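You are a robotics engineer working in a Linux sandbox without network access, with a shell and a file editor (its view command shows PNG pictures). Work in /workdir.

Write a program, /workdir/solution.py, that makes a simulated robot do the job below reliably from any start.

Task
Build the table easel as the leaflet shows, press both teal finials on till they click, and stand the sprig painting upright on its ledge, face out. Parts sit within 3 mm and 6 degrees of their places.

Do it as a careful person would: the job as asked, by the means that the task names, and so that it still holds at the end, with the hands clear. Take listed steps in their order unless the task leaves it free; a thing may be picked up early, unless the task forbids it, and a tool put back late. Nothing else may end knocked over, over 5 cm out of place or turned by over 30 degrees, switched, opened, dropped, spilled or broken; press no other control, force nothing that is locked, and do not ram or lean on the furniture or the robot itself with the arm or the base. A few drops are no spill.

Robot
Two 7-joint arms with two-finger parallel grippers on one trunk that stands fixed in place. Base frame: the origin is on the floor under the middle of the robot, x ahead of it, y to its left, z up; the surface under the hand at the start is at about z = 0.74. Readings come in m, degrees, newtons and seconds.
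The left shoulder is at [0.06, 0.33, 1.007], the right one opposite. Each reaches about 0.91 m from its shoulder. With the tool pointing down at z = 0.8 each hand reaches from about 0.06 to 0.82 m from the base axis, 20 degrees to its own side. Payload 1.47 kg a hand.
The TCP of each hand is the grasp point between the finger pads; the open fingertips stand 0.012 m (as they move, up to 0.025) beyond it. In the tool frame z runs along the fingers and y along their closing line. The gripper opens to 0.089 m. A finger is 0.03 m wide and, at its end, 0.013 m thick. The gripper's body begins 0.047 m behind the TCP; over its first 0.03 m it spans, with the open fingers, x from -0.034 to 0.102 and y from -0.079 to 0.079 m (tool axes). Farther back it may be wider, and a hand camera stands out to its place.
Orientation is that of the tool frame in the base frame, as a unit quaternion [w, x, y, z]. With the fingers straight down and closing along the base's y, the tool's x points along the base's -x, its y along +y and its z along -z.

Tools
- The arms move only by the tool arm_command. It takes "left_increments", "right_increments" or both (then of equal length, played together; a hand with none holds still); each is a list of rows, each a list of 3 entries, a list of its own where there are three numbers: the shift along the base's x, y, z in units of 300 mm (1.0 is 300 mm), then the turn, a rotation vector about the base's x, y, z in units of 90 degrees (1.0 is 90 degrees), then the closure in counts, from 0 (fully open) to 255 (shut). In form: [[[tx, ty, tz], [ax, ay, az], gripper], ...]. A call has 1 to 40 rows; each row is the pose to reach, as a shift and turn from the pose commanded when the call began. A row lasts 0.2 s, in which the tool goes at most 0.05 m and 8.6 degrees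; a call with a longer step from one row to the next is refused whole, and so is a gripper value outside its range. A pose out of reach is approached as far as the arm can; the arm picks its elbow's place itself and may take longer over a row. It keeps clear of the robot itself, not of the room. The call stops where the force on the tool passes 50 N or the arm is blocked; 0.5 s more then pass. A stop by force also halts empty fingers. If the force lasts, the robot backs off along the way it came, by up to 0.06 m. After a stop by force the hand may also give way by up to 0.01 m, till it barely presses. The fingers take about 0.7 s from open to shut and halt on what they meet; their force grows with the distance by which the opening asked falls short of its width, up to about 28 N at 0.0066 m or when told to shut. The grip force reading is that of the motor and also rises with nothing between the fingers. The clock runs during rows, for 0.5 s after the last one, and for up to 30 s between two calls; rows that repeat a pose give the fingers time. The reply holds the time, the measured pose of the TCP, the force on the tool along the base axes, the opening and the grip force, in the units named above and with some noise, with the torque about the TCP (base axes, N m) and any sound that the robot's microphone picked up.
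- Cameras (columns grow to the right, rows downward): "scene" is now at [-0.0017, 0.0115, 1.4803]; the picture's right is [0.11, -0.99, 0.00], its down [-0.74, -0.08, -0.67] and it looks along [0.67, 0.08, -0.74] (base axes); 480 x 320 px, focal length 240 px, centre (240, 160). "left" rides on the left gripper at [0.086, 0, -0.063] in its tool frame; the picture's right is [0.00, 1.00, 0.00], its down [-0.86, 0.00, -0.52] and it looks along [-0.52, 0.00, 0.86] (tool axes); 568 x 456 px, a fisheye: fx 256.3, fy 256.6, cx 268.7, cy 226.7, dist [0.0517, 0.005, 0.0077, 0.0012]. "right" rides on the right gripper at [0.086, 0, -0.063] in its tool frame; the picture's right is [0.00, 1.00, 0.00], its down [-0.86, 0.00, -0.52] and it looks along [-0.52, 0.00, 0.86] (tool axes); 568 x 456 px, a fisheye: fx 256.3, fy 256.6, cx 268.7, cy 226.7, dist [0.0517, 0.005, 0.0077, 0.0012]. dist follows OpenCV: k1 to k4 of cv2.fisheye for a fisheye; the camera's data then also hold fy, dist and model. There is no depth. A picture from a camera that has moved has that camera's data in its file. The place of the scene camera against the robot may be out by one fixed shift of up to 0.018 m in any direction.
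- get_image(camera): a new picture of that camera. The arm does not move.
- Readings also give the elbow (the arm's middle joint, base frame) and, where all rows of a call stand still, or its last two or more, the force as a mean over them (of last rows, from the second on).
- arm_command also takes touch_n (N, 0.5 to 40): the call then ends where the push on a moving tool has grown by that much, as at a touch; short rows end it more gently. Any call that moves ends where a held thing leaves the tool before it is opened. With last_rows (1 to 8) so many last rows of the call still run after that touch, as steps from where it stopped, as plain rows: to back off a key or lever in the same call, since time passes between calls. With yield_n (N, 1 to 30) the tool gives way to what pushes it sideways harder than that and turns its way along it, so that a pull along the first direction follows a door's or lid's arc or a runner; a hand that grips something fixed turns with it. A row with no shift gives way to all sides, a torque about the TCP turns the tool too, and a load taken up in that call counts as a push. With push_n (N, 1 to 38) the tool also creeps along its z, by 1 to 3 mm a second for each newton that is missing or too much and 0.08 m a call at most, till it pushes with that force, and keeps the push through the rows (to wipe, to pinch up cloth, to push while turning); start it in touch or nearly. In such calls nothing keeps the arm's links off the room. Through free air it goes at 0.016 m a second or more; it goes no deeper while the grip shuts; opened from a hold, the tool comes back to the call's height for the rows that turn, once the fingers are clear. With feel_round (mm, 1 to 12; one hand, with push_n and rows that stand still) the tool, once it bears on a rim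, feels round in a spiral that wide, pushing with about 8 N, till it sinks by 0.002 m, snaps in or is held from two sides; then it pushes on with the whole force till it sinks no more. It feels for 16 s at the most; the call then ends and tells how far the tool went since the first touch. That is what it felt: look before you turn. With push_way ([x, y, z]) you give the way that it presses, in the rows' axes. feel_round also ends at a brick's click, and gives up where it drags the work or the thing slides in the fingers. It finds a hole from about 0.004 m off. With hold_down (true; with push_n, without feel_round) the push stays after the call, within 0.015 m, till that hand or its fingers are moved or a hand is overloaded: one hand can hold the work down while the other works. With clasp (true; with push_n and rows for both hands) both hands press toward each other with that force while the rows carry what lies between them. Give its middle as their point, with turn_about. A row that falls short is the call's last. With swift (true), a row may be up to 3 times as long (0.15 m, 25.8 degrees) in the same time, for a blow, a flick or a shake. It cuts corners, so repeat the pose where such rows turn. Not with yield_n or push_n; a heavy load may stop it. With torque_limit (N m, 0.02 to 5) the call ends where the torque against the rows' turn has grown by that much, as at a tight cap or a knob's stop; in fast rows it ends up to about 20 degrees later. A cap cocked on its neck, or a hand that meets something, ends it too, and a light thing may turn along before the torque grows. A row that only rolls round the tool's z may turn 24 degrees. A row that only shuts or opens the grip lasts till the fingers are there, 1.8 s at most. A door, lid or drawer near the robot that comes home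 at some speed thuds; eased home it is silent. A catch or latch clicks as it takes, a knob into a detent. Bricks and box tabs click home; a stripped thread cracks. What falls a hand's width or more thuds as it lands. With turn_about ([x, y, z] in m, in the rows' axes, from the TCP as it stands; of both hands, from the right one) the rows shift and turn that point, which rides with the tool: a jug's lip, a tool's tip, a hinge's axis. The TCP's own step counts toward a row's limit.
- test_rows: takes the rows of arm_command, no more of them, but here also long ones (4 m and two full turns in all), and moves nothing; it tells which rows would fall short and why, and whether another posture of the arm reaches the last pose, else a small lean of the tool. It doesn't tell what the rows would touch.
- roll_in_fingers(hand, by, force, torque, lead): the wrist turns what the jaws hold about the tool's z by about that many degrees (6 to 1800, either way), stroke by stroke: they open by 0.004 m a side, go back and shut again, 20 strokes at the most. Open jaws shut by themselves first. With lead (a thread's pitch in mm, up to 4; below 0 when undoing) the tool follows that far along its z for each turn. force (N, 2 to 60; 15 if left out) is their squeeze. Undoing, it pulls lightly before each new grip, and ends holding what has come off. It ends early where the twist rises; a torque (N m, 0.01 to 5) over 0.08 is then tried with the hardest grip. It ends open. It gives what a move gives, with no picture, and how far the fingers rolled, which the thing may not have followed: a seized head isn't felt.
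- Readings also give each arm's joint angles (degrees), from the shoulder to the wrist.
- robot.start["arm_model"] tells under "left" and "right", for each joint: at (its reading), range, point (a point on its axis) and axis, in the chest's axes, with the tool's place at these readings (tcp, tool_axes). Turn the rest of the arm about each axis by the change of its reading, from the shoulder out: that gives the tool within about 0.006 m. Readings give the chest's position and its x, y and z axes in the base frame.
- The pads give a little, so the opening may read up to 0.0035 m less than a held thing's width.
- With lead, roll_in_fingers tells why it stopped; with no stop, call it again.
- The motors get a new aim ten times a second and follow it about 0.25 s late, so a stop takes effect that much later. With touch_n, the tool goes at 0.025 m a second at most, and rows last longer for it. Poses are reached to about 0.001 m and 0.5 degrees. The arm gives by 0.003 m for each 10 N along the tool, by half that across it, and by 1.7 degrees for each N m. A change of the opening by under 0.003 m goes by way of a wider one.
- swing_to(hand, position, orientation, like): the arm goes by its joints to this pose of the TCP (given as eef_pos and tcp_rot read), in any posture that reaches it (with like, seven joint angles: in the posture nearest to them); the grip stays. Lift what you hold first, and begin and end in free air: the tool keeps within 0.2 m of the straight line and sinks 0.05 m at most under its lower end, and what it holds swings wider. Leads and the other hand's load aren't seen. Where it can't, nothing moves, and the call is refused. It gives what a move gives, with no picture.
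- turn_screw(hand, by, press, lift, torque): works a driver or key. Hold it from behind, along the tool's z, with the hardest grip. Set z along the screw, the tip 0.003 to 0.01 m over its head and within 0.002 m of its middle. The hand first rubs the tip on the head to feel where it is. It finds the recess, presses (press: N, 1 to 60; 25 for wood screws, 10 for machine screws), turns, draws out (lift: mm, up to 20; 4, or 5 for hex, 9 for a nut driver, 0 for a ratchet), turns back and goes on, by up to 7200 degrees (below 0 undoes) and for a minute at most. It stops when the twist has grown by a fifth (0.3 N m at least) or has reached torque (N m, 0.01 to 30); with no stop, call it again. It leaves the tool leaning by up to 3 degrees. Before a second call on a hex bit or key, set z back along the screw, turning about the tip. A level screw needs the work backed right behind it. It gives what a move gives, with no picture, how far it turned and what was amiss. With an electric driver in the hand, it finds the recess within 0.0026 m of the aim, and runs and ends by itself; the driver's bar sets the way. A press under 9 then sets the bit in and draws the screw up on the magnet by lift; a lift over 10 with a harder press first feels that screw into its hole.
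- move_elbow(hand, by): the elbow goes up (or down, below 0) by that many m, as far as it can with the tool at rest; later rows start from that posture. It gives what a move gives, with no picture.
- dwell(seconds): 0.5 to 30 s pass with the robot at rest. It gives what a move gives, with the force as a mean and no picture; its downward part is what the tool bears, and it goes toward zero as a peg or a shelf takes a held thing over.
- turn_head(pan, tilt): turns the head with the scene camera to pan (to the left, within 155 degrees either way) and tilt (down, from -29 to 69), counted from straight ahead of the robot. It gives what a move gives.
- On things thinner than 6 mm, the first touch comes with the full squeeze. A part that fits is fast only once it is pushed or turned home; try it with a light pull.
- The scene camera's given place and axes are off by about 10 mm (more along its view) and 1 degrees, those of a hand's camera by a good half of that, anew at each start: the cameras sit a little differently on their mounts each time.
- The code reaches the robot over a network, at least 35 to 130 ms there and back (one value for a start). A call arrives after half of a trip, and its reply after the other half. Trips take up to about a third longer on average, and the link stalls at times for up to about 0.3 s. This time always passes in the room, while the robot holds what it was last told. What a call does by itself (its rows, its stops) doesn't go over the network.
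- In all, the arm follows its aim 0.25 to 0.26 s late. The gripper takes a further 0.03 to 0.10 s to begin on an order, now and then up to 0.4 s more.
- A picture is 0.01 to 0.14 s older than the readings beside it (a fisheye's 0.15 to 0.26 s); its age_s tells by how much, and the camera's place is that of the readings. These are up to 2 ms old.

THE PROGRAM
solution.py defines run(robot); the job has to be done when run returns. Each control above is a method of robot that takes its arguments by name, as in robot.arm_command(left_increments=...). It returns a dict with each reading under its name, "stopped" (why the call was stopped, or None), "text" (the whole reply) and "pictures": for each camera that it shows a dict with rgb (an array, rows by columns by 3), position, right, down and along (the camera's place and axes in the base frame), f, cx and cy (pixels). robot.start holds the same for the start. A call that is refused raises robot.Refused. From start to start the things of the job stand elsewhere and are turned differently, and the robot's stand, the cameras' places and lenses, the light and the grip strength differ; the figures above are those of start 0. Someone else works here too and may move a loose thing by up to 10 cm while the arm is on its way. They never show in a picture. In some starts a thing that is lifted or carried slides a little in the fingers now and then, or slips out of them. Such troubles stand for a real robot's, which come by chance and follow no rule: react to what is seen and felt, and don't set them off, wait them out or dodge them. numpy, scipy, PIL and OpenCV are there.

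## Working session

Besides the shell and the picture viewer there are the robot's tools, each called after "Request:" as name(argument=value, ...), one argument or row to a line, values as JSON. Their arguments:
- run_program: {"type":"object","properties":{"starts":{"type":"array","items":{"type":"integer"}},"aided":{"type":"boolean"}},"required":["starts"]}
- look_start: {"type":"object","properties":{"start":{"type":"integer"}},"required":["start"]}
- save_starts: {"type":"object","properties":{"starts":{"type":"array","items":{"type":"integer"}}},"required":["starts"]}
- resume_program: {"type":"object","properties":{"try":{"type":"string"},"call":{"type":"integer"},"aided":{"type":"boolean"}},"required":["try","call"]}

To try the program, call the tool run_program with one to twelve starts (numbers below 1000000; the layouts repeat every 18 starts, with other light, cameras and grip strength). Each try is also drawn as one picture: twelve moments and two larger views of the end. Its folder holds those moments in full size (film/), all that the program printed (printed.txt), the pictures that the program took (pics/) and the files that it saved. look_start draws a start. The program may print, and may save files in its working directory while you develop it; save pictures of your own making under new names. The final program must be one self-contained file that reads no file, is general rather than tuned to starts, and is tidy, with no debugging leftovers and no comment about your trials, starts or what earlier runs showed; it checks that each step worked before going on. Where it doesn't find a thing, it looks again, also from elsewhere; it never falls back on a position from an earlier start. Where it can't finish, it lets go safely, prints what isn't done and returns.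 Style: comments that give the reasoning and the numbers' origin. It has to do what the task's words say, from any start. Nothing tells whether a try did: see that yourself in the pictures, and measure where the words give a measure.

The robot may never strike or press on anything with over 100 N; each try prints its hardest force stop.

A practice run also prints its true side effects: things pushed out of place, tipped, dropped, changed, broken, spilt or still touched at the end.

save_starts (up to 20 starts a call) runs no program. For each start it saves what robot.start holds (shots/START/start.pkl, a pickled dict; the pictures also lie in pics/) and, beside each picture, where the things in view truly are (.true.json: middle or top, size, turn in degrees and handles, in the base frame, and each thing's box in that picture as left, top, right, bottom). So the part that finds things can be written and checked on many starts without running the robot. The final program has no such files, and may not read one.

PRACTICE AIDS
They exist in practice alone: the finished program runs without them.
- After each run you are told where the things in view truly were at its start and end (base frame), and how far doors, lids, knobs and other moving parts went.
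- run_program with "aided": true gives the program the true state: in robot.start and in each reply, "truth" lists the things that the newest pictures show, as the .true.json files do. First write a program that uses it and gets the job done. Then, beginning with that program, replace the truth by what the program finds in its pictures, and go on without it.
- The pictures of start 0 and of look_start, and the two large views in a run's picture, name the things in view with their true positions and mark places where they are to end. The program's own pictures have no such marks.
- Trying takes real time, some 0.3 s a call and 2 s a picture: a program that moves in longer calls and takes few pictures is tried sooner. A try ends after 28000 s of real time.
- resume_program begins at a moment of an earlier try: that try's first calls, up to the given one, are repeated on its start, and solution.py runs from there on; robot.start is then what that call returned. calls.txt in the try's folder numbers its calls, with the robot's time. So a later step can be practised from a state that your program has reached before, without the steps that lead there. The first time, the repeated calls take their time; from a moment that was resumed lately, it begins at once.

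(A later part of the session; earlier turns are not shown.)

```bash
cd /workdir; cat src/e_world.py
```

```text
# ---------------------------------------------------------------- what is where

class Step:
    """A step of the leaflet: a kind of part, where on the base it is set, and from how far (mm) over that it engages."""

    def __init__(self, name, shape, foot, entry):
        self.name, self.shape, self.entry = name, shape, entry * MM
        self.place = self.final = shift(np.array(foot) * MM)
        if shape is PAINTING:
            # It is set down on its front bottom edge, leaning forward so that the hand clears the rail,
            # and then tipped back about its rear bottom edge until it meets the sides' slope.
            self.final = self.place @ shift(5.5 * MM, 0, 0) @ turn(Y, 18.6) @ shift(-6 * MM, 0, 0)
            self.place = self.place @ shift(-5 * MM, 0, 0) @ turn(Y, -6) @ shift(5 * MM, 0, 0)


PAINTING_FOOT = (TOE_PEG[0] + LEDGE_LIP + 7.5, 0, TOE_PEG[2] + LEDGE_FLOOR)   # 1.5 mm clear of the lip
STEPS = [Step("left side", SIDE, (0, SPAN, 0), 12), Step("right side", SIDE, (0, -SPAN, 0), 12),
         Step("ledge", LEDGE, TOE_PEG, 9.5), Step("rail", RAIL, TOP_PEG, 20),
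         Step("left finial", FINIAL, np.add(TOP_PEG, (0, SPAN, RAIL_THICK)), 8),
         Step("right finial", FINIAL, np.add(TOP_PEG, (0, -SPAN, RAIL_THICK)), 8),
         Step("painting", PAINTING, PAINTING_FOOT, 9)]


def resting(shape, rotation):
    """A part turned by rotation, with its middle over the origin and its lowest point at z = 0."""
    T = rotation @ shift(-shape.middle)
    return shift(0, 0, -apply(T, shape.corners)[:, 2].min()) @ T


# The ways in which a part can lie on a level surface, as turns from upright; the odd angles are
# those of the faces of its convex hull.
RESTS = {shape: [resting(shape, turn(axis, angle)) for axis, angle in turns] for shape, turns in {
    BASE: [(Y, 0)],
    SIDE: [(X, 90), (X, -90)],
    LEDGE: [(Y, 0), (Y, -90), (Y, 90), (Y, 155.8)],
    RAIL: [(Y, 0), (Y, 90)],
    FINIAL: [(Y, 0), (Y, 79.5), (Y, 180)],
    PAINTING: [(Y, 0), (Y, 90)]}.items()}

# From some rests (by their number) no grasp leads to upright. The part is then turned that way some
# 15 degrees past its tipping point and let go, high enough (mm) for the leaning fingers.
TIPPED = {(shape, number): shift(0, 0, height * MM) @ resting(shape, turn(Y, angle)) for shape, number, angle, height in
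          [(LEDGE, 1, -45, 3), (LEDGE, 2, 45, 3), (LEDGE, 3, 232, 8), (RAIL, 1, 47, 3), (FINIAL, 2, 125, 9)]}

# Turns that leave a part looking and working the same.
SYMMETRIES = {shape: [np.eye(4)] for shape in RESTS}
SYMMETRIES[FINIAL] = [turn(Z, angle) for angle in range(0, 360, 15)]
SYMMETRIES[RAIL] += [shift(RAIL.middle) @ turn(axis, 180) @ shift(-RAIL.middle) for axis in (X, Y, Z)]

# What redness() gives for each part's colour under any of the lights; it tells the ledge from the rail.
TINTS = {BASE: (0.12, 0.42), SIDE: (0.14, 0.42), LEDGE: (0.32, 0.7), RAIL: (0.06, 0.25),
         FINIAL: (-0.9, -0.1), PAINTING: (0.02, 0.35)}

BEARS = {SIDE: (LEDGE, RAIL), LEDGE: (PAINTING,), RAIL: (FINIAL,), PAINTING: ()}
BLOCK_DEPTHS = {SIDE: 12 * MM, PAINTING: 18 * MM}   # how deep these stand in their blocks

FOUND = 0.52   # a part that is there has a support of 0.6 to 0.9, a chance match less than 0.45


def misfit(shape, T, goal):
    """By how far (m) and how much (degrees) a part is off a goal, whichever of its like ways round it is."""
    degrees = min(angle_between(T, goal @ S) for S in SYMMETRIES[shape])
    if shape is FINIAL:
        degrees = tilt(inverse(goal) @ T)
    return np.linalg.norm(apply(T, shape.middle) - apply(goal, shape.middle)), degrees


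def rest_number(shape, T):
    """Which of its rests a part's pose is nearest to."""
    return int(np.argmin([min(tilt(T @ S @ inverse(rest)) for S in SYMMETRIES[shape]) for rest in RESTS[shape]]))


class Part:
    """A piece of the kit. It has no pose while it is lost or held; once built in, it has a step and a seat."""

    def __init__(self, shape, home=None):
        self.shape, self.name, self.home = shape, shape.name, home   # home: where on the board it is kept
        self.pose = self.last = None
        self.step = self.seat = None   # the seat is its pose on the base
        self.sure = False              # whether it is known which way round it lies
        self.held = False
        self.failures = collections.Counter()   # for each arm and grasp, how often that led to trouble


class World:
    """The board and the parts, as last seen."""

    def __init__(self, board):
        self.base, self.board = Part(BASE, shift(-60 * MM, 0, 18 * MM)), board
        self.parts = [self.base, *(Part(SIDE, T) for T in SIDE_BLOCKS), Part(PAINTING, PAINTING_BLOCK),
                      Part(RAIL), Part(LEDGE), Part(FINIAL), Part(FINIAL)]

    def slabs(self):
        return [TABLE_SLAB.moved(self.board), BOARD_SLAB.moved(self.board)]

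    def bodies(self, *but):
        return [solid for part in self.parts if part.pose is not None and part not in but
                for solid in part.shape.at(part.pose)]

    def solids(self, *but):
        """All that stands on the table and the board, but the given parts."""
        return BOARD.at(self.board) + self.bodies(*but)

    def ground(self, points):
        """The points, let down onto the table, the board or the base."""
        points = np.array(points, float)
        points[..., 2] = self.board[2, 3] - 6 * MM
        for T, half in ((self.board, (0.16, 0.39)), (self.base.pose, (0.06, 0.08))):
            if T is not None:
                points[(np.abs(apply(inverse(T), points)[..., :2]) < half).all(-1), 2] = T[2, 3]
        return points

    def obstacles(self):
        """All that a moving hand must keep off, also the room in which a lost part may be standing."""
        unknown = [box((-120, 120), (-120, 120), (0, np.ptp(part.shape.corners[:, 2]) / MM + 20))
                   .moved(shift(self.ground(part.last[:3, 3]))) for part in self.lost() if part.last is not None]
        return self.solids() + self.slabs() + unknown

    def built(self):
        return [part for part in self.parts if part.seat is not None]

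    def open_steps(self):
        return [step for step in STEPS if all(part.step is not step for part in self.parts)]

    def lost(self):
        return [part for part in self.parts if part.pose is None and part.seat is None and not part.held]

    def put(self, part, T):
        """Note a pose, or with None that the part is lost; what is built on the base moves with it."""
        if T is None:
            part.last, part.sure = part.last if part.pose is None else part.pose, False
        part.pose = T
        if part is self.base:
            for other in self.built():
                other.pose = None if T is None else T @ other.seat

    def whole(self, part):
        """The shape to look for, and what else stands about: the base goes with all that is built on it."""
        members = self.built() if part is self.base else []
        return part.shape.joined([(other.shape, other.seat) for other in members]), self.solids(part, *members)

    def follow_board(self, views, spread):
        """Measure the board anew, within about spread mm of where it was. False if it is not there."""
        fit = locate(BOARD, self.board, views, self.bodies(), (spread, 0.7 * spread, 0.7, 0.1, 0.1, spread / 14))
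        if fit.support > FOUND - 0.1:
            self.board = level(fit.pose[:3, 3], heading(fit.pose))
        return fit.support > FOUND - 0.1

    def follow(self, part, views, screens=()):
        """Measure a part anew near where it was. False if it is not there."""
        shape, others = self.whole(part)
        fit = track(shape, part.pose, views, others + list(screens),
                    (0.7, 0.7, 0.3, 0.1, 0.1, 0.5), (6, 6, 0.3, 0.1, 0.1, 5))
        if fit.support < FOUND - 0.07:
            return False
        self.put(part, fit.pose)
        return True

    def adopt(self, part, step, T):
        """Count a part as built in if it is within the task's bounds, less the error of measuring."""
        seat = step.final
        if part.shape is PAINTING:   # it may stand anywhere along the ledge for now
            seat = shift(0, np.clip(apply(inverse(self.base.pose) @ T, PAINTING.middle)[1], -0.02, 0.02), 0) @ seat
        offset, degrees = misfit(part.shape, T, self.base.pose @ seat)
        if offset > 2.5 * MM or degrees > 4.5:
            return False
        part.step, part.seat, part.pose = step, seat, self.base.pose @ seat
        return True

    def review(self, views, parts, strike=False):
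        """Whether the pictures show built parts in their places. With strike, those that are not count as loose."""
        well = True
        for part in sorted(parts, key=lambda part: -STEPS.index(part.step)):
            fit = track(part.shape, part.pose, views, self.solids(part),
                        (0.7, 0.7, 0.7, 0.5, 0.5, 0.7), (3, 3, 4, 3, 3, 3))
            if fit.support > FOUND - 0.1 and self.adopt(part, part.step, fit.pose):
                continue
            well = False
            # What bears others, or has clicked on, cannot be taken up again without taking them along.
            bound = part.shape is FINIAL or any(other.shape in BEARS[part.shape] for other in self.built())
            if strike and fit.count > 40 and (fit.support < 0.3 or fit.support > FOUND and not bound):
                part.step = part.seat = None
                self.put(part, fit.pose if fit.support > FOUND else None)
        return well

    def blocks(self, shape):
        """The poses in which parts of a kind stand in their blocks."""
        return [self.board @ part.home for part in self.parts if part.shape is shape]

    def stages(self, part, near, rests):
        """Poses at which a part could be put down for a while, in its block or in one of the rests; near ones first."""
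        shape, solids = part.shape, self.solids(part)
        if shape in BLOCK_DEPTHS:
            yield from sorted((T for T in self.blocks(shape) if clearance(apply(T, shape.skin), self.bodies(part)) > 0),
                              key=lambda T: distance(T, near))
        ways = []
        for rest, yaw in itertools.product(rests, range(0, 360, 45)):
            if all(misfit(shape, turn(Z, yaw) @ rest, way)[1] > 20 for way, _ in ways):
                ways.append((turn(Z, yaw) @ rest, []))
        spots = apply(self.board, ground_grid((-0.135, -0.36), (0.14, 0.37), 0.03).reshape(-1, 3))
        for spot in sorted(spots, key=lambda spot: np.linalg.norm(spot - apply(near, shape.middle))):
            for way, offered in ways:
                if all(np.linalg.norm(spot - old) > 0.08 for old in offered):
                    skin = apply(shift(spot) @ way, shape.skin)
                    if np.ptp(self.ground(skin)[:, 2]) < MM and clearance(skin, solids) >= 0.025:
                        offered.append(spot)
                        yield shift(spot) @ way

    def escapes(self, part):
        """Level pushes (way, length) that nothing stands against, those that bring a part most into the open first."""
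        skin, solids, options = apply(part.pose, part.shape.skin), self.solids(part), []
        touching = min(clearance(skin, solids), 0) - 1.5 * MM
        for way in (self.board[:3, :3] @ turn(Z, yaw)[:3, 0] for yaw in range(0, 360, 30)):
            for length in np.arange(0.01, 0.125, 0.01):
                middle = apply(inverse(self.board), skin.mean(0) + way * length)
                if clearance(skin + way * length, solids) < touching:
                    break
                if length > 0.025 and np.all(np.abs(middle[:2]) < (0.13, 0.36)):
                    shadow = self.ground(skin + way * length) * (1, 1, 0) + (self.board[2, 3] + 6 * MM) * Z
                    room = np.min([solid.gap(shadow) for solid in solids], axis=0)
                    options.append((np.minimum(room, 0.035).mean() + 0.3 * min(room.min(), 0.03) - 0.03 * length,
                                    way, length))
        return [option[1:] for option in sorted(options, key=lambda option: -option[0])]

    def watch(self, view, *but):
        """Give up for lost the loose parts that a picture should show well and doesn't: someone moved them."""
        for part in self.parts[1:]:
            if part.pose is not None and part.seat is None and part not in but and distance(view.pose, part.pose) < 0.33:
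                fit = locate(part.shape, part.pose, [view], self.solids(part), (0.7, 0.7, 0.3, 0.2, 0.2, 0.5))
                whole = len(part.shape.outline(apply(inverse(part.pose), view.eye))[0])
                if fit.count > 0.7 * whole and fit.support < 0.35:
                    self.put(part, None)

    def judge(self, part, guess, views, propped=False):
        """Fit a part near a guess; the support is marked down for a wrong colour or a place that is taken."""
        shape, others = self.whole(part)
        spread = (7, 7, 8, 12, 12, 6) if propped else (4, 4, 1, 0.3, 0.3, 15 if part.shape is FINIAL else 3)
        fit = locate(shape, guess, views, others, spread)
        low, high = TINTS[part.shape]
        tint = redness(part.shape, fit.pose, views, others)
        fit.support -= 3 * max(low - tint, tint - high, 0)
        sunk = np.min([solid.gap(apply(fit.pose, part.shape.skin)) for solid in others + self.slabs()], axis=0)
        if (sunk < -3 * MM).mean() > 0.15 or fit.count < 30:
            fit.support = 0
        return fit

    def settled(self, shape, T):
        """The pose made exactly level and set on the ground, if it is within measuring error of that."""
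        for rest in RESTS[shape]:
            up = (T @ inverse(rest))[:3, 2]
            if shape is FINIAL:   # round: only the slope of its axis counts, and its y is taken level
                axis = T[:3, 2]
                if abs(tilt(T) - tilt(rest)) > 9:
                    continue
                flat = level(apply(T, shape.middle), np.degrees(np.arctan2(axis[1], axis[0])))
            elif up[2] > np.cos(np.radians(2.5)):
                flat = level(apply(T, shape.middle), heading(T @ inverse(rest)))
            else:
                continue
            flat[:3, 3] = self.ground(flat[:3, 3])
            if abs(apply(flat @ rest, shape.middle)[2] - apply(T, shape.middle)[2]) < 2.5 * MM:
                return flat @ rest
        return T

    def variants(self, shape, T):
        """The other ways in which a part could lie at the same place, lengthwise as in T."""
        spot = self.ground(apply(T, shape.middle))
        if shape is FINIAL:
            upright, lying, head_down = RESTS[FINIAL]
            return [shift(spot) @ way for way in [upright, head_down] + [turn(Z, yaw) @ lying for yaw in range(0, 360, 45)]]
        if shape in (LEDGE, RAIL):
            yaw = np.degrees(np.arctan2(-T[0, 1], T[1, 1]))
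            return [level(spot, yaw + half) @ rest for rest in RESTS[shape] for half in (0, 180)[:1 + (shape is LEDGE)]]
        return []

    def confirm(self, part, guess, views):
        """Settle from close pictures just how a loose part lies. From afar a lip or a finial's foot hardly shows."""
        best = self.judge(part, guess, views)
        for T in self.variants(part.shape, best.pose):
            if np.any(np.array(misfit(part.shape, T, best.pose)) > (4 * MM, 25)):
                fit = self.judge(part, T, views)
                best = fit if fit.support > best.support + 0.01 else best
        part.sure = best.support > FOUND
        if part.sure:
            self.put(part, self.settled(part.shape, best.pose))
        return part.sure

    def guesses(self, part, sweep):
        """Likely poses of a part anywhere in a sweep, the likeliest first."""
        if part.home is not None:
            yield self.board @ part.home
        if part.last is not None:   # it may have dropped straight into its place
            yield from (self.base.pose @ step.final for step in self.open_steps() if step.shape is part.shape)
        if part.shape is FINIAL:
            yield from itertools.chain(*zip(*(self.variants(FINIAL, shift(spot)) for spot in sweep.teal_spots(4))))
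            return
        for rest in RESTS[part.shape]:
            for T in sweep.by_edges(part.shape, rest, 4):
                turned = shift(apply(T, part.shape.middle)) @ turn(Z, 180) @ shift(-apply(T, part.shape.middle)) @ T
                if part is self.base:   # either way round it looks the same: the easel is to face the robot
                    yield min(T, turned, key=lambda T: angle_between(T, self.board))
                else:                   # from above, it hardly shows on which side the ledge's lip is
                    yield from (T, turned)[:1 + (part.shape is LEDGE)]

    def search(self, parts, views, middle=None):
        """Look for lost parts in the pictures, all over the table or round a point."""
        centre, half = (self.board[:2, 3] - (0.05, 0), (0.26, 0.56)) if middle is None else (middle[:2], 0.2)
        sweep = Sweep(views, self.ground(ground_grid(centre - half, centre + half, Sweep.STEP)))
        for part in parts:
            fits, taken = [Fit(None)], self.solids(part)
            for T in self.guesses(part, sweep):
                if clearance(apply(T, [part.shape.middle]), taken) > -2 * MM:
                    fits.append(self.judge(part, T, views))
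                if fits[-1].support > FOUND + 0.08:
                    break
            else:   # it may lie aslant, with one end on something
                fits += [self.judge(part, shift(0, 0, 6 * MM) @ fit.pose, views, propped=True)
                         for fit in sorted(fits[1:], key=lambda fit: -fit.support)[:4]]
            best = max(fits, key=lambda fit: fit.support)
            if best.support > FOUND:
                self.put(part, self.settled(part.shape, best.pose))
                part.sure = part.home is not None and distance(part.pose, self.board @ part.home) < 5 * MM
```

```bash
cd /workdir; cat src/f_plan.py
```

```text
# ---------------------------------------------------------------- grasps and ways

class Grasp:
    """The tool's pose in a part's frame, the width that it holds, and a cost for a less sure hold."""

    def __init__(self, T, width, cost):
        self.pose, self.width, self.cost = T, width, cost


def pinches(point, axis, down, width, below, leans, cost=0.0, offset=8):
    """Grasps that close along axis on a point, leaning about that axis from the direction down.

    The pads' lowest corner comes to lie below the point by below; a leaning pad takes the point
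    toward that corner by up to offset. Sizes in mm; a pad is 30 wide.
    """
    grasps = []
    for lean in leans:
        aside, angle = offset * np.clip(lean / 30, -1, 1), np.radians(lean)
        depth = (below - 15 * abs(np.sin(angle)) + aside * np.sin(angle)) / np.cos(angle)
        T = shift(np.array(point) * MM) @ turn(axis, lean) @ pose(np.transpose([np.cross(axis, down), axis, down]))
        T = T @ shift(aside * MM, 0, depth * MM - tip_reach(width * MM))
        grasps += [Grasp(T @ turn(Z, half), width * MM, cost + abs(lean) / 60) for half in (0, 180)]
    return grasps


LEANS = (0, 12, -12, 24, -24, 36, -36)
DEPTHS = ((5, 0), (-0.5, 3))   # tips 2.5 mm over the ground, or, less sure, high enough to stand over the board's edge
LIFT = 0.03   # a part is first lifted straight up by this much: out of its block, or off what it lies on
SHOVE_GAP = 6 * MM   # fingers that are to push a part come down this far beside it
FINIAL_BULGE = (0, 0, 15.5)

# Grasps that are firm enough to build a part in.
GRASPS = {
    # On the long peg's axis, deep enough to hold the plate and leave the peg clear of the palm.
    # Lying flat, it is taken across its flanks, square to the line that halves their taper, by a hand that
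    # leans toward the top: leaning as far the other way then stands it up.
    SIDE: (pinches((24, 0, 135), Y, -Z, 12, 22, LEANS[:5])
           + [grasp for face in (1, -1) for z, cost in ((100, 2), (75, 2), (50, 2.3), (125, 3))
              for grasp in pinches((19.4 + 0.093 * (z - 100), 0, z), apply(turn(Y, 5.2), X), -face * Y,
                                   44 - 0.335 * (z - 100), 3.5, face * np.array([0, 30, 38, 45, 52, 60]), cost)]),
    # In the middle, where the hand passes between the sides, or at an end, outside them.
    LEDGE: [grasp for y in (0, 64, -64) for below, cost in DEPTHS
            for grasp in pinches((-3.5, y, 7.5), X, -Z, 27, below, LEANS, cost + abs(y) / 32)],
    RAIL: [grasp for y in (0, 24, -24, 48, -48) for below, cost in DEPTHS
           for grasp in pinches((0, y, 7.5), X, -Z, 24, below, LEANS, cost + abs(y) / 30)],
    FINIAL: pinches(FINIAL_BULGE, Y, -Z, 23, 10, LEANS) + pinches(FINIAL_BULGE, Y, -Z, 23, 7.5, LEANS[:5], 1),
    # By the top edge only, so that the rear finger stays under the rail.
    PAINTING: pinches((0, 0, 95), X, -Z, 12, 11, LEANS[:3])}

# Grasps that only serve to lay a part down another way or elsewhere. A bar on its flank or its back is held
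# by its upper half, so that it touches down before the leaning fingers do.
LYING = inverse(RESTS[FINIAL][1])[:3, :3] @ -Z   # down, as a lying finial has it
MAKESHIFTS = {
    SIDE: [], PAINTING: [],
    LEDGE: [grasp for y in (0, 32, -32, 60, -60)
            for x, z, axis, down, width in ((-3.5, 32 / 3, X, -Z, 27), (-11, 10.5, Z, X, 21), (4, 6, Z, -X, 12),
                                            (-3.5, 3, X, Z, 27))
            for grasp in pinches((x, y, z), axis, down, width, 6, LEANS[:5], abs(y) / 30)],
    RAIL: [grasp for y in (0, 24, -24, 48, -48) for grasp in pinches((-7, y, 6), Z, X, 12, 6, LEANS[:5], abs(y) / 30)],
    # From lying to upright the hand leans both ways, so first one corner of the pads and then the other
    # is the lowest: the offsets share the room under the bulge between them.
    FINIAL: (pinches(FINIAL_BULGE, Y, LYING, 23, 9, LEANS[:5]) + pinches(FINIAL_BULGE, Y, Z, 23, 5.5, LEANS)
             + [grasp for lean, offset in ((25, -0.6), (32, 1.2), (40, 3), (48, 4.9), (55, 6.5))
                for grasp in pinches(FINIAL_BULGE, Y, LYING, 23, 10.2, [lean], 0, offset)])}


class Hold:
    """A grasp on a part at one place: the part's pose and the tool's, the opening to come and go with, the cost."""

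    def __init__(self, arm, grasp, part_pose, opening=0.0, back=0.0, cost=np.inf):
        self.arm, self.grasp, self.part_pose = arm, grasp, part_pose
        self.tool, self.opening, self.back, self.cost = part_pose @ grasp.pose, opening, back, cost


class Spot:
    """A part at a pose, and how each grasp of each arm would do there."""
    STEEPEST = 62   # degrees of lean beyond which the wrist comes too near the table

    def __init__(self, world, part, T, rise=LIFT, strict=True):
        """Plans are strict, to leave room and reach for a slide in the fingers; a grasp already made is not."""
        self.shape, self.pose, self.rise, self.strict, self.known = part.shape, T, rise, strict, {}
        self.solids, self.slabs, self.failures = world.solids(part), world.slabs(), part.failures

    def ways(self, arm, grasp):
        """The like ways round to take a grasp, cheapest first: the tool upright and the wrist mid-range."""
        if (arm, grasp) not in self.known:
            ways = []
            for S in SYMMETRIES[self.shape]:
                tool = self.pose @ S @ grasp.pose
                lean = 180 - tilt(tool)
                if lean < self.STEEPEST:
                    ways.append([lean / 25 + (arm.chain.roll(tool) / 2.6) ** 4, self.pose @ S, None])
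            self.known[arm, grasp] = sorted(ways, key=lambda way: way[0])
        return self.known[arm, grasp]

    def least(self, arm, grasp):
        return min([way[0] for way in self.ways(arm, grasp)], default=np.inf)

    def best(self, arm, grasp):
        best = Hold(arm, grasp, self.pose)
        for way in self.ways(arm, grasp):
            if way[0] < best.cost:
                way[2] = way[2] or self.test(arm, grasp, way[1], way[0])
                best = min(best, way[2], key=lambda hold: hold.cost)
        return best

    def test(self, arm, grasp, T, cost):
        """The hold with its cost, which is endless if the hand has no room or the arm no reach."""
        hold = Hold(arm, grasp, T)
        tool = hold.tool
        hold.back = tip_reach(grasp.width) - apply(inverse(grasp.pose), self.shape.corners)[:, 2].min() + 0.025
        # A part is let down by touch, so a hand that has one already may as well reach the ground first.
        costs, least, lowest = {}, *np.multiply((2.5, 1.2) if self.strict else (1, -3.5), MM)
        if not arm.chain.near(tool) or clearance(apply(tool, hand_at(grasp.width).corners), self.slabs) < lowest:
            return hold
        for opening, narrowness in ((grasp.width + 0.018, 0), (grasp.width + 0.008, 0.5)) if grasp.width else ((0, 0),):
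            skin = hand_at(opening).skin
            fouls = self.strict and opening and clearance(apply(tool, skin), self.shape.at(T), 0.01) < 2 * MM
            room = 0 if fouls else 0.01
            for P in ([tool @ shift(0, 0, -back) for back in np.arange(0, hold.back, 0.02)]
                      + [shift(0, 0, self.rise * share) @ tool for share in (0.5, 1)]):
                if room > least:
                    room = min(room, clearance(apply(P, skin), self.solids, 0.01))
            if room > least and clearance(apply(tool, hand_at(opening).corners), self.slabs) > lowest:
                costs[opening] = narrowness + 2.5 * (1 - room / 0.01)
        if not costs:
            return hold
        hold.opening = min(costs, key=costs.get)
        q = arm.chain.natural(tool, self.strict)
        for above in (tool @ shift(0, 0, -hold.back), shift(0, 0, self.rise) @ tool):
            if q is None or clearance(arm.chain.wrist(q), self.solids, 0.08) < 0.065:
                return hold
            q = arm.chain.solve(above, q, strict=self.strict)
        if q is not None:
            stretch = max(0.0, np.radians(70) - q[3])   # a nearly straight arm is less exact
            hold.cost = cost + costs[hold.opening] + 1.5 * stretch
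        return hold


def transfer(options, start, end):
    """The cheapest pair of holds at two spots with one of the options (arm, grasp); None if there is none."""
    def own(arm, grasp):
        return grasp.cost + 0.8 * start.failures[arm, grasp]

    def least(option):
        return own(*option) + start.least(*option) + end.least(*option)

    best, lowest = None, np.inf
    for option in sorted(options, key=least):
        if least(option) >= lowest:
            break
        take = start.best(*option)
        if take.cost < np.inf:
            give = end.best(*option)
            if own(*option) + take.cost + give.cost < lowest:
                best, lowest = (take, give), own(*option) + take.cost + give.cost
    return best


def contact(skin, way):
    """Where fingers that come along a way, aimed at a part's middle, meet it: 3 mm under its top there."""
    offsets = skin - skin.mean(0)
    lane = offsets[np.abs(offsets @ np.cross(Z, way)) < 14 * MM]
    first = lane[lane @ way < (lane @ way).min() + 4 * MM]
    return skin.mean(0) + way * (first @ way).min() + Z * (first[:, 2].max() - min(6 * MM, 0.5 * np.ptp(first[:, 2]) + 2 * MM))


def shove(arms, spot, point, way, length, leans):
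    """The best hold with which shut fingers push a part by length along a level way, from a point on its face."""
    holds = []
    for lean, half, arm in itertools.product(leans, (0, 180), arms):
        axis = np.cross(Z, way)
        tool = turn(axis, -lean) @ pose(np.transpose([np.cross(axis, -Z), axis, -Z]))
        corner = np.sign(tool[:3, 0] @ way) * 15 * MM   # the fingertips' leading edge
        tool = shift(point) @ tool @ shift(-corner, 0, -tip_reach(0)) @ turn(Z, half)
        stroke = [spot.test(arm, Grasp(inverse(spot.pose) @ shift(way * ahead) @ tool, 0, 0), spot.pose, lean / 30)
                  for ahead in np.linspace(-SHOVE_GAP, length, 2 + int(length / 0.03))]
        stroke[0].cost = max(hold.cost for hold in stroke) + (arm.chain.roll(tool) / 2.6) ** 4
        holds.append(stroke[0])
    best = min(holds, key=lambda hold: hold.cost)
    return best if best.cost < np.inf else None


def route(world, arm, goal, load=None):
    """Poses by which the tool, with a load (points in its frame), gets to a goal clear of everything.

    It rises, crosses and sinks, or comes in level from the front. The lowest crossing wins, since a part
    that slips then falls least.
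    """
    margin = 0.02   # also covers a part that slides in the fingers on the way
    points = hand_at(arm.opening).skin if load is None else np.vstack([hand_at(arm.opening).skin, load])
    solids, start, chain = world.obstacles(), arm.aim, arm.chain

    def room(T):
        return clearance(apply(T, points), solids, margin)

    def clear(poses, need):
        q = chain.natural(poses[0], strict=False)
        for T in along(poses, 0.012, 6):
            q = None if q is None or room(T) < need else chain.solve(T, q, strict=False)
            if q is None or clearance(chain.wrist(q), solids, 0.08) < 0.06:
                return False
        return True

    @functools.lru_cache(maxsize=None)
    def exit_from(end, height, front):
        """The poses that lead from the start (0) or the goal (1) into free air at a height, or None."""
        T = (start, goal)[end]
        ahead = shift(-front * world.board[:3, 0]) @ T
        above = chain.within_reach(shift(0, 0, height - T[2, 3]) @ ahead) if height > T[2, 3] else ahead
        free = above is not None and room(above) >= margin
        return [ahead, above] if free and clear([T, ahead, above], min(2.5 * MM, room(T) - 0.7 * MM)) else None

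    floor = min(start[2, 3], goal[2, 3])
    detours = [(0.0, 0.0)] + [(x, y) for x in (-0.2, -0.1, 0, 0.1) for y in (-0.14, 0, 0.14) if x or y]
    options = itertools.product(np.arange(floor, max(floor, 1.1) + 0.01, 0.02), detours, (0, 0.04, 0.07, 0.1))
    for height, detour, front in sorted(options, key=lambda way: way[0] + 0.35 * np.hypot(*way[1]) + 0.5 * way[2]):
        first, last = exit_from(0, height, 0), exit_from(1, height, front)
        if first and last:
            middle = chain.halfway(first[1], last[1])
            middle[:2, 3] += detour
            if room(middle) >= margin and clear([first[1], middle, last[1]], margin):
                return [first[1], middle, last[1], last[0], goal]
    raise Trouble(f"the {arm.name} arm has no clear way")
```

```bash
cd /workdir; sed -n 1,290p src/g_job.py
```

```text
# ---------------------------------------------------------------- the job

TABLE_HEIGHT = 0.74   # as the task gives it; the board is 6 mm thick
# Poses for an overview, for the left hand: x and y from the board's middle, then turns about z, x and y.
# The mount can only be told from views that are turned and tilted against each other.
OVERVIEW = [(-0.06, 0.33, 0, 0, -22), (-0.07, 0.26, 80, 0, 0), (-0.13, 0.3, -80, 15, 0), (-0.14, 0.14, -140, 0, -5),
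            (-0.08, 0.04, -70, 0, -20), (-0.07, 0.06, 0, -20, 0), (-0.1, 0.2, 20, 25, 10)]
HOVER = 0.022   # a part is carried to this far over where it engages: it may have slid down in the fingers on the way
# Where to aim (x and y in mm, turn) if a part does not go in: as measured, twice, then round about, in steps
# as wide as the play of a tab in its slot.
NUDGES = [(0, 0, 0), (0, 0, 0), (-1.1, 0, 0), (1.1, 0, 0), (0, 1, 0), (0, -1, 0), (0, 0, 1.5), (0, 0, -1.5),
          (2.2, 0, 0), (-2.2, 0, 0)]


class Moved(Trouble):
    """A part was not where it had been seen; nothing has been touched."""
    patience = 6


class Cramped(Trouble):
    """A part could not be taken where it lay and was pushed aside, which may have moved others too."""
    patience = 6


class Missing(Trouble):
    """A search of the whole table has not found a part."""
    patience = 1


class Load:
    """The part that a hand holds, with its pose in the tool frame."""

    def __init__(self, part, hold):
        self.part, self.arm, self.width, self.pose = part, hold.arm, hold.grasp.width, inverse(hold.grasp.pose)
        self.mishaps = 0

    @property
    def place(self):
        return self.arm.tool @ self.pose

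    @property
    def grasp(self):
        return Grasp(inverse(self.pose), self.width, 0)

    def height(self, goal):
        return (apply(self.place, self.part.shape.middle) - apply(goal, self.part.shape.middle))[2]

    def is_held(self):
        return abs(self.arm.opening - self.width + MM) < max(3.5 * MM, 0.15 * self.width)   # the pads give a little


class Job:
    def __init__(self, robot):
        self.robot, self.readings = robot, dict(robot.start)
        self.arms = [Arm(robot, self.readings, name) for name in ("left", "right")]
        self.world = self.load = None
        self.attempt = None        # the part, arm and grasp of the move that is under way
        self.busy = self.arms[0]   # the arm that was used last; the other one is at rest

    # ------------------------------------------------------------ getting about and looking

    def unfold(self, arm):
        """From the start pose to the rest pose, high over everything, with the wrist unwound."""
        up = arm.aim.copy()
        up[0, 3], up[2, 3] = min(up[0, 3], 0.4), arm.rest[2, 3]
        roll = np.degrees(arm.joints[6]) * np.sign(arm.chain.forward(arm.joints)[2][6, 2])
        arm.travel(up, up @ turn(Z, roll / 2), up @ turn(Z, roll), arm.rest)
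        arm.swing(arm.rest)

    def park(self, arm):
        if distance(arm.aim, arm.rest) > 0.01:
            try:
                arm.travel(*route(self.world, arm, arm.rest))
            except Trouble:   # feel the way up and toward the shoulder, high enough for the arm to swing
                inward = unit((arm.chain.shoulder - arm.aim[:3, 3]) * (1, 1, 0))
                raised = shift(0, 0, 0.04) @ arm.aim
                arm.move(raised, shift(0.08 * inward + (arm.rest - raised)[2, 3] * Z) @ raised, step=5 * MM, touch_n=8)
                if arm.tool[2, 3] < arm.rest[2, 3] - 0.07:
                    raise
                arm.swing(arm.rest)
        if arm.twist() > 17 or arm.strained:
            arm.swing(arm.rest)

    def go(self, arm, goal):
        # The robot lets the elbow drift; ways are planned for the plain posture, so that is taken again in time.
        if arm is not self.busy or not self.load and (arm.twist() > 50 or arm.strained):
            self.park(self.busy)
            self.busy = arm
        load = apply(self.load.pose, self.load.part.shape.skin) if self.load else None
        arm.travel(*route(self.world, arm, goal, load), step=0.03 if self.load else 0.045)

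    def find_board(self):
        ground = ground_grid((0.15, -0.75), (1.0, 0.75), Sweep.STEP) + (TABLE_HEIGHT + 6 * MM) * Z
        for pan, down in ((4, 52), (-10, 46), (18, 46), (4, 62)):
            self.robot.turn_head(pan=pan, tilt=down)
            self.robot.dwell(seconds=0.5)
            board = Sweep([View(self.robot.get_image(camera="scene")["pictures"]["scene"])], ground).board()
            if board is not None:
                return board
        raise Trouble("the blue board is nowhere to be seen")

    def overview(self, arm, offset=(0, 0)):
        """Pictures of an arm's half of the table, from over the tallest part."""
        views, s = [], arm.sign
        for x, y, yaw, roll, pitch in OVERVIEW:
            T = arm.chain.within_reach(self.world.board @ shift(x + offset[0], s * (y + offset[1]), 0.255) @ turn(X, s * roll)
                                       @ turn(Y, pitch) @ turn(Z, s * yaw) @ FINGERS_DOWN)
            if T is not None:
                self.go(arm, T)
                arm.grip(FULL_OPENING)
                views.append(arm.look())
        return views

    def survey(self):
        """Calibrate both hand cameras, then measure the board and find the parts."""
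        for arm in self.arms:
            self.unfold(arm)
        world = self.world = World(self.find_board())
        own = {arm: [] for arm in self.arms}
        for arm in self.arms:
            for offset in ((0, 0), (-0.04, -0.05)):
                own[arm] += self.overview(arm, offset)
                arm.mount, quality = calibrate(own[arm], world.board[2, 3])
                if quality > 0.45:
                    break
        views = sum(own.values(), [])
        if not world.follow_board(views, 28):
            raise Trouble("the hand cameras do not find the board")
        fixed = BOARD.at(world.board)
        kept = [(part.shape, locate(part.shape, world.board @ part.home, views, fixed, (2, 2, 0.5, 0.1, 0.1, 1)))
                for part in world.parts if part.home is not None]
        for arm in self.arms:
            arm.mount = recalibrate(own[arm], [(shape, fit.pose) for shape, fit in kept if fit.support > 0.4], fixed)
        world.follow_board(views, 2)
        world.search(world.parts, views)

    def views_of(self, point, count):
        """Close pictures of a place from several sides, with the open hand as low as is safe."""
        arm = min(self.arms, key=lambda arm: np.linalg.norm(point - arm.chain.shoulder) - 0.12 * (arm is self.busy))
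        solids, skin, views = self.world.obstacles(), hand_at(FULL_OPENING).skin, []
        x, y, _ = point - arm.chain.shoulder
        for yaw in np.degrees(np.arctan2(y, x)) + arm.sign * np.array([125, -125, 0, 65, -65]):
            # 40 mm to the camera's far side of the TCP, a thing is in the middle of the picture and clear of the fingers.
            poses = (arm.chain.within_reach(level(point + height * Z, yaw) @ shift(0.04, 0, 0) @ FINGERS_DOWN)
                     for height in np.arange(0.1, 0.31, 0.025))
            T = next((T for T in poses if T is not None and clearance(apply(T, skin), solids, 0.04) >= 0.03), None)
            if T is not None and len(views) < count:
                self.go(arm, T)
                arm.grip(FULL_OPENING)
                views.append(arm.look())
        return views

    def find(self, part):
        """Make sure where and how a loose part lies: at its place, near it, or anywhere on the table."""
        world = self.world
        for offset in (None, (0, 0), (-0.06, 0.06)):
            if offset is not None:
                views = [view for arm in sorted(self.arms, key=lambda arm: arm is not self.busy)
                         for view in self.overview(arm, offset)]
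                world.search(world.lost(), views)
            for _ in range(2):
                known = part.last if part.pose is None else part.pose
                if known is None:
                    break
                middle = apply(known, part.shape.middle)
                views = self.views_of(world.ground(middle), 2 if part.pose is not None else 3)
                if part.pose is not None and world.confirm(part, part.pose, views):
                    return
                world.put(part, None)
                world.search([part], views, middle)
                if part.pose is None:
                    break
        part.last = None
        raise Missing(f"the {part.name} cannot be found")

    # ------------------------------------------------------------ picking

    def sight(self, part, hold):
        """Look at the part under the hand and fit the grasp to where it is now."""
        before = part.pose
        view = hold.arm.look()
        if not (self.world.follow(part, [view]) if part.sure else self.world.confirm(part, before, [view])):
            self.world.put(part, None)
            raise Moved(f"the {part.name} is gone")
        self.world.watch(view, part)
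        if np.any(np.array(misfit(part.shape, part.pose, before)) > (5 * MM, 5)):
            raise Moved(f"the {part.name} does not lie as it was seen before")
        hold.part_pose = min((part.pose @ S for S in SYMMETRIES[part.shape]), key=lambda T: angle_between(T, hold.part_pose))
        hold.tool = hold.part_pose @ hold.grasp.pose

    def grasp(self, part, hold):
        arm, self.attempt = hold.arm, (part, hold.arm, hold.grasp)
        self.go(arm, hold.tool @ shift(0, 0, -hold.back))
        arm.grip(hold.opening)
        self.sight(part, hold)
        arm.travel(hold.tool @ shift(0, 0, -hold.back), step=0.02)
        try:
            arm.creep(hold.tool)
            self.sight(part, hold)
            arm.settle(hold.tool, 0.9 * MM)
            arm.grip(0)
            self.world.put(part, None)
            load = Load(part, hold)
            if not load.is_held():
                arm.grip(hold.opening)
                raise Trouble(f"the fingers missed the {part.name}")
        except Trouble:
            arm.travel(hold.tool @ shift(0, 0, -hold.back), step=0.015)
            raise
        self.load, part.held, arm.heard = load, True, ""

    def pick(self, part, hold):
        self.grasp(part, hold)
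        hold.arm.creep(shift(0, 0, LIFT) @ hold.arm.aim)

    # ------------------------------------------------------------ placing

    def measure(self, on_base):
        """See how the part sits in the fingers and, in the same picture, where the easel is."""
        load, world = self.load, self.world
        view, shape = load.arm.look(), load.part.shape
        if not load.is_held():
            raise Trouble(f"the {shape.name} slipped out")
        # The pads fix it across their faces; along them it may have slid or swung.
        twist = 6 if load.width > 0.035 else 0.7   # on the side's tapered flanks the pads fix less
        near, far = (0.7, 0.4, 0.7, 0.5, 0.7, 0.5), (6, 0.5, 9, twist, 10, twist)
        if shape is PAINTING:   # edge-on, a swing can hardly be told from a slide; it hangs plumb, so take the slide
            far = (0.7, 0.5, 9, 0.7, 0.7, 0.7)
        fit = track(shape, load.place, [view], world.solids(), near, far, frame=view.tool)
        if fit.support < FOUND - 0.1:
            raise Trouble(f"the {shape.name} cannot be made out in the fingers")
        if shape is not PAINTING or distance(fit.pose, load.place) > 3 * MM:   # less would be the fit's own error
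            load.pose = inverse(view.tool) @ fit.pose
        if on_base and not world.follow(world.base, [view], shape.at(fit.pose)):
            raise Trouble("the easel is not where it was")

    def align(self, goal, gap, on_base):
        """Hold the part at a gap over its goal, until a new picture asks for hardly any change."""
        load = self.load
        for _ in range(4):
            target = shift(0, 0, gap) @ goal() @ inverse(load.pose)
            load.arm.creep(target)
            self.measure(on_base)
            if np.all(np.array(misfit(load.part.shape, target @ load.pose, shift(0, 0, gap) @ goal())) < (2 * MM, 2)):
                return

    def lower(self, give, entry, on_base):
        """Carry the part over its place and let it down by touch until it is in. Returns its hold there."""
        load, world, arm = self.load, self.world, self.load.arm
        anchor = (lambda: world.base.pose) if on_base else (lambda: world.board)
        place, nudge = inverse(anchor()) @ give.part_pose, NUDGES[0]

        def goal():
            return anchor() @ level(place[:3, 3] + np.r_[nudge[:2], 0] * MM, nudge[2]) @ pose(place[:3, :3])

        self.go(arm, shift(0, 0, entry + HOVER) @ goal() @ inverse(load.pose))
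        self.measure(on_base)
        for nudge in NUDGES:
            give = Spot(world, load.part, goal(), entry + 0.01, strict=False).test(arm, load.grasp, goal(), 0)
            if give.cost == np.inf:
                raise Trouble(f"the {load.part.name} has slid so that the hand has no room")
            self.align(goal, entry + 5 * MM, on_base)
            arm.settle(shift(0, 0, entry + 4 * MM) @ goal() @ inverse(load.pose), 0.6 * MM, load.pose[:3, 3])
            arm.feel(shift(0, 0, -load.height(goal()) - 9 * MM) @ arm.aim, 5)
            if "snap" in arm.heard:
                return give
            if abs(load.height(goal())) > 2 * MM:
                self.measure(on_base)
            # A hidden slide blurs the painting's height, and only the lip, a whole entry up, could hold it back.
            slack = 0.75 * entry if load.part.shape is PAINTING else entry / 2 if entry else 0.012
            if abs(load.height(goal())) < slack:
                return give
            arm.creep(shift(0, 0, max(entry + 5 * MM - load.height(goal()), 3 * MM)) @ arm.aim)
        raise Trouble(f"the {load.part.name} does not go into its place")

    def press(self, step):
        """Push a finial home, harder each time, until it clicks."""
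        load, arm = self.load, self.load.arm
        for force in (8, 14, 20):
            if "snap" not in arm.heard:
                arm.feel(shift(0, 0, -10 * MM) @ arm.aim, force, step=MM)
        # After a touch the arm backs off a little and draws the side up by the finial: set it down again.
        arm.travel(shift(0, 0, -np.clip(load.height(self.world.base.pose @ step.final), 0, 0.01)) @ arm.aim, step=2 * MM)
        if "snap" not in arm.heard:   # then it was on already, or it stands beside its peg
            self.measure(on_base=True)
            if misfit(FINIAL, load.place, self.world.base.pose @ step.final)[0] > 3 * MM:
                raise Trouble("the finial does not click")

    def tip_back(self):
```

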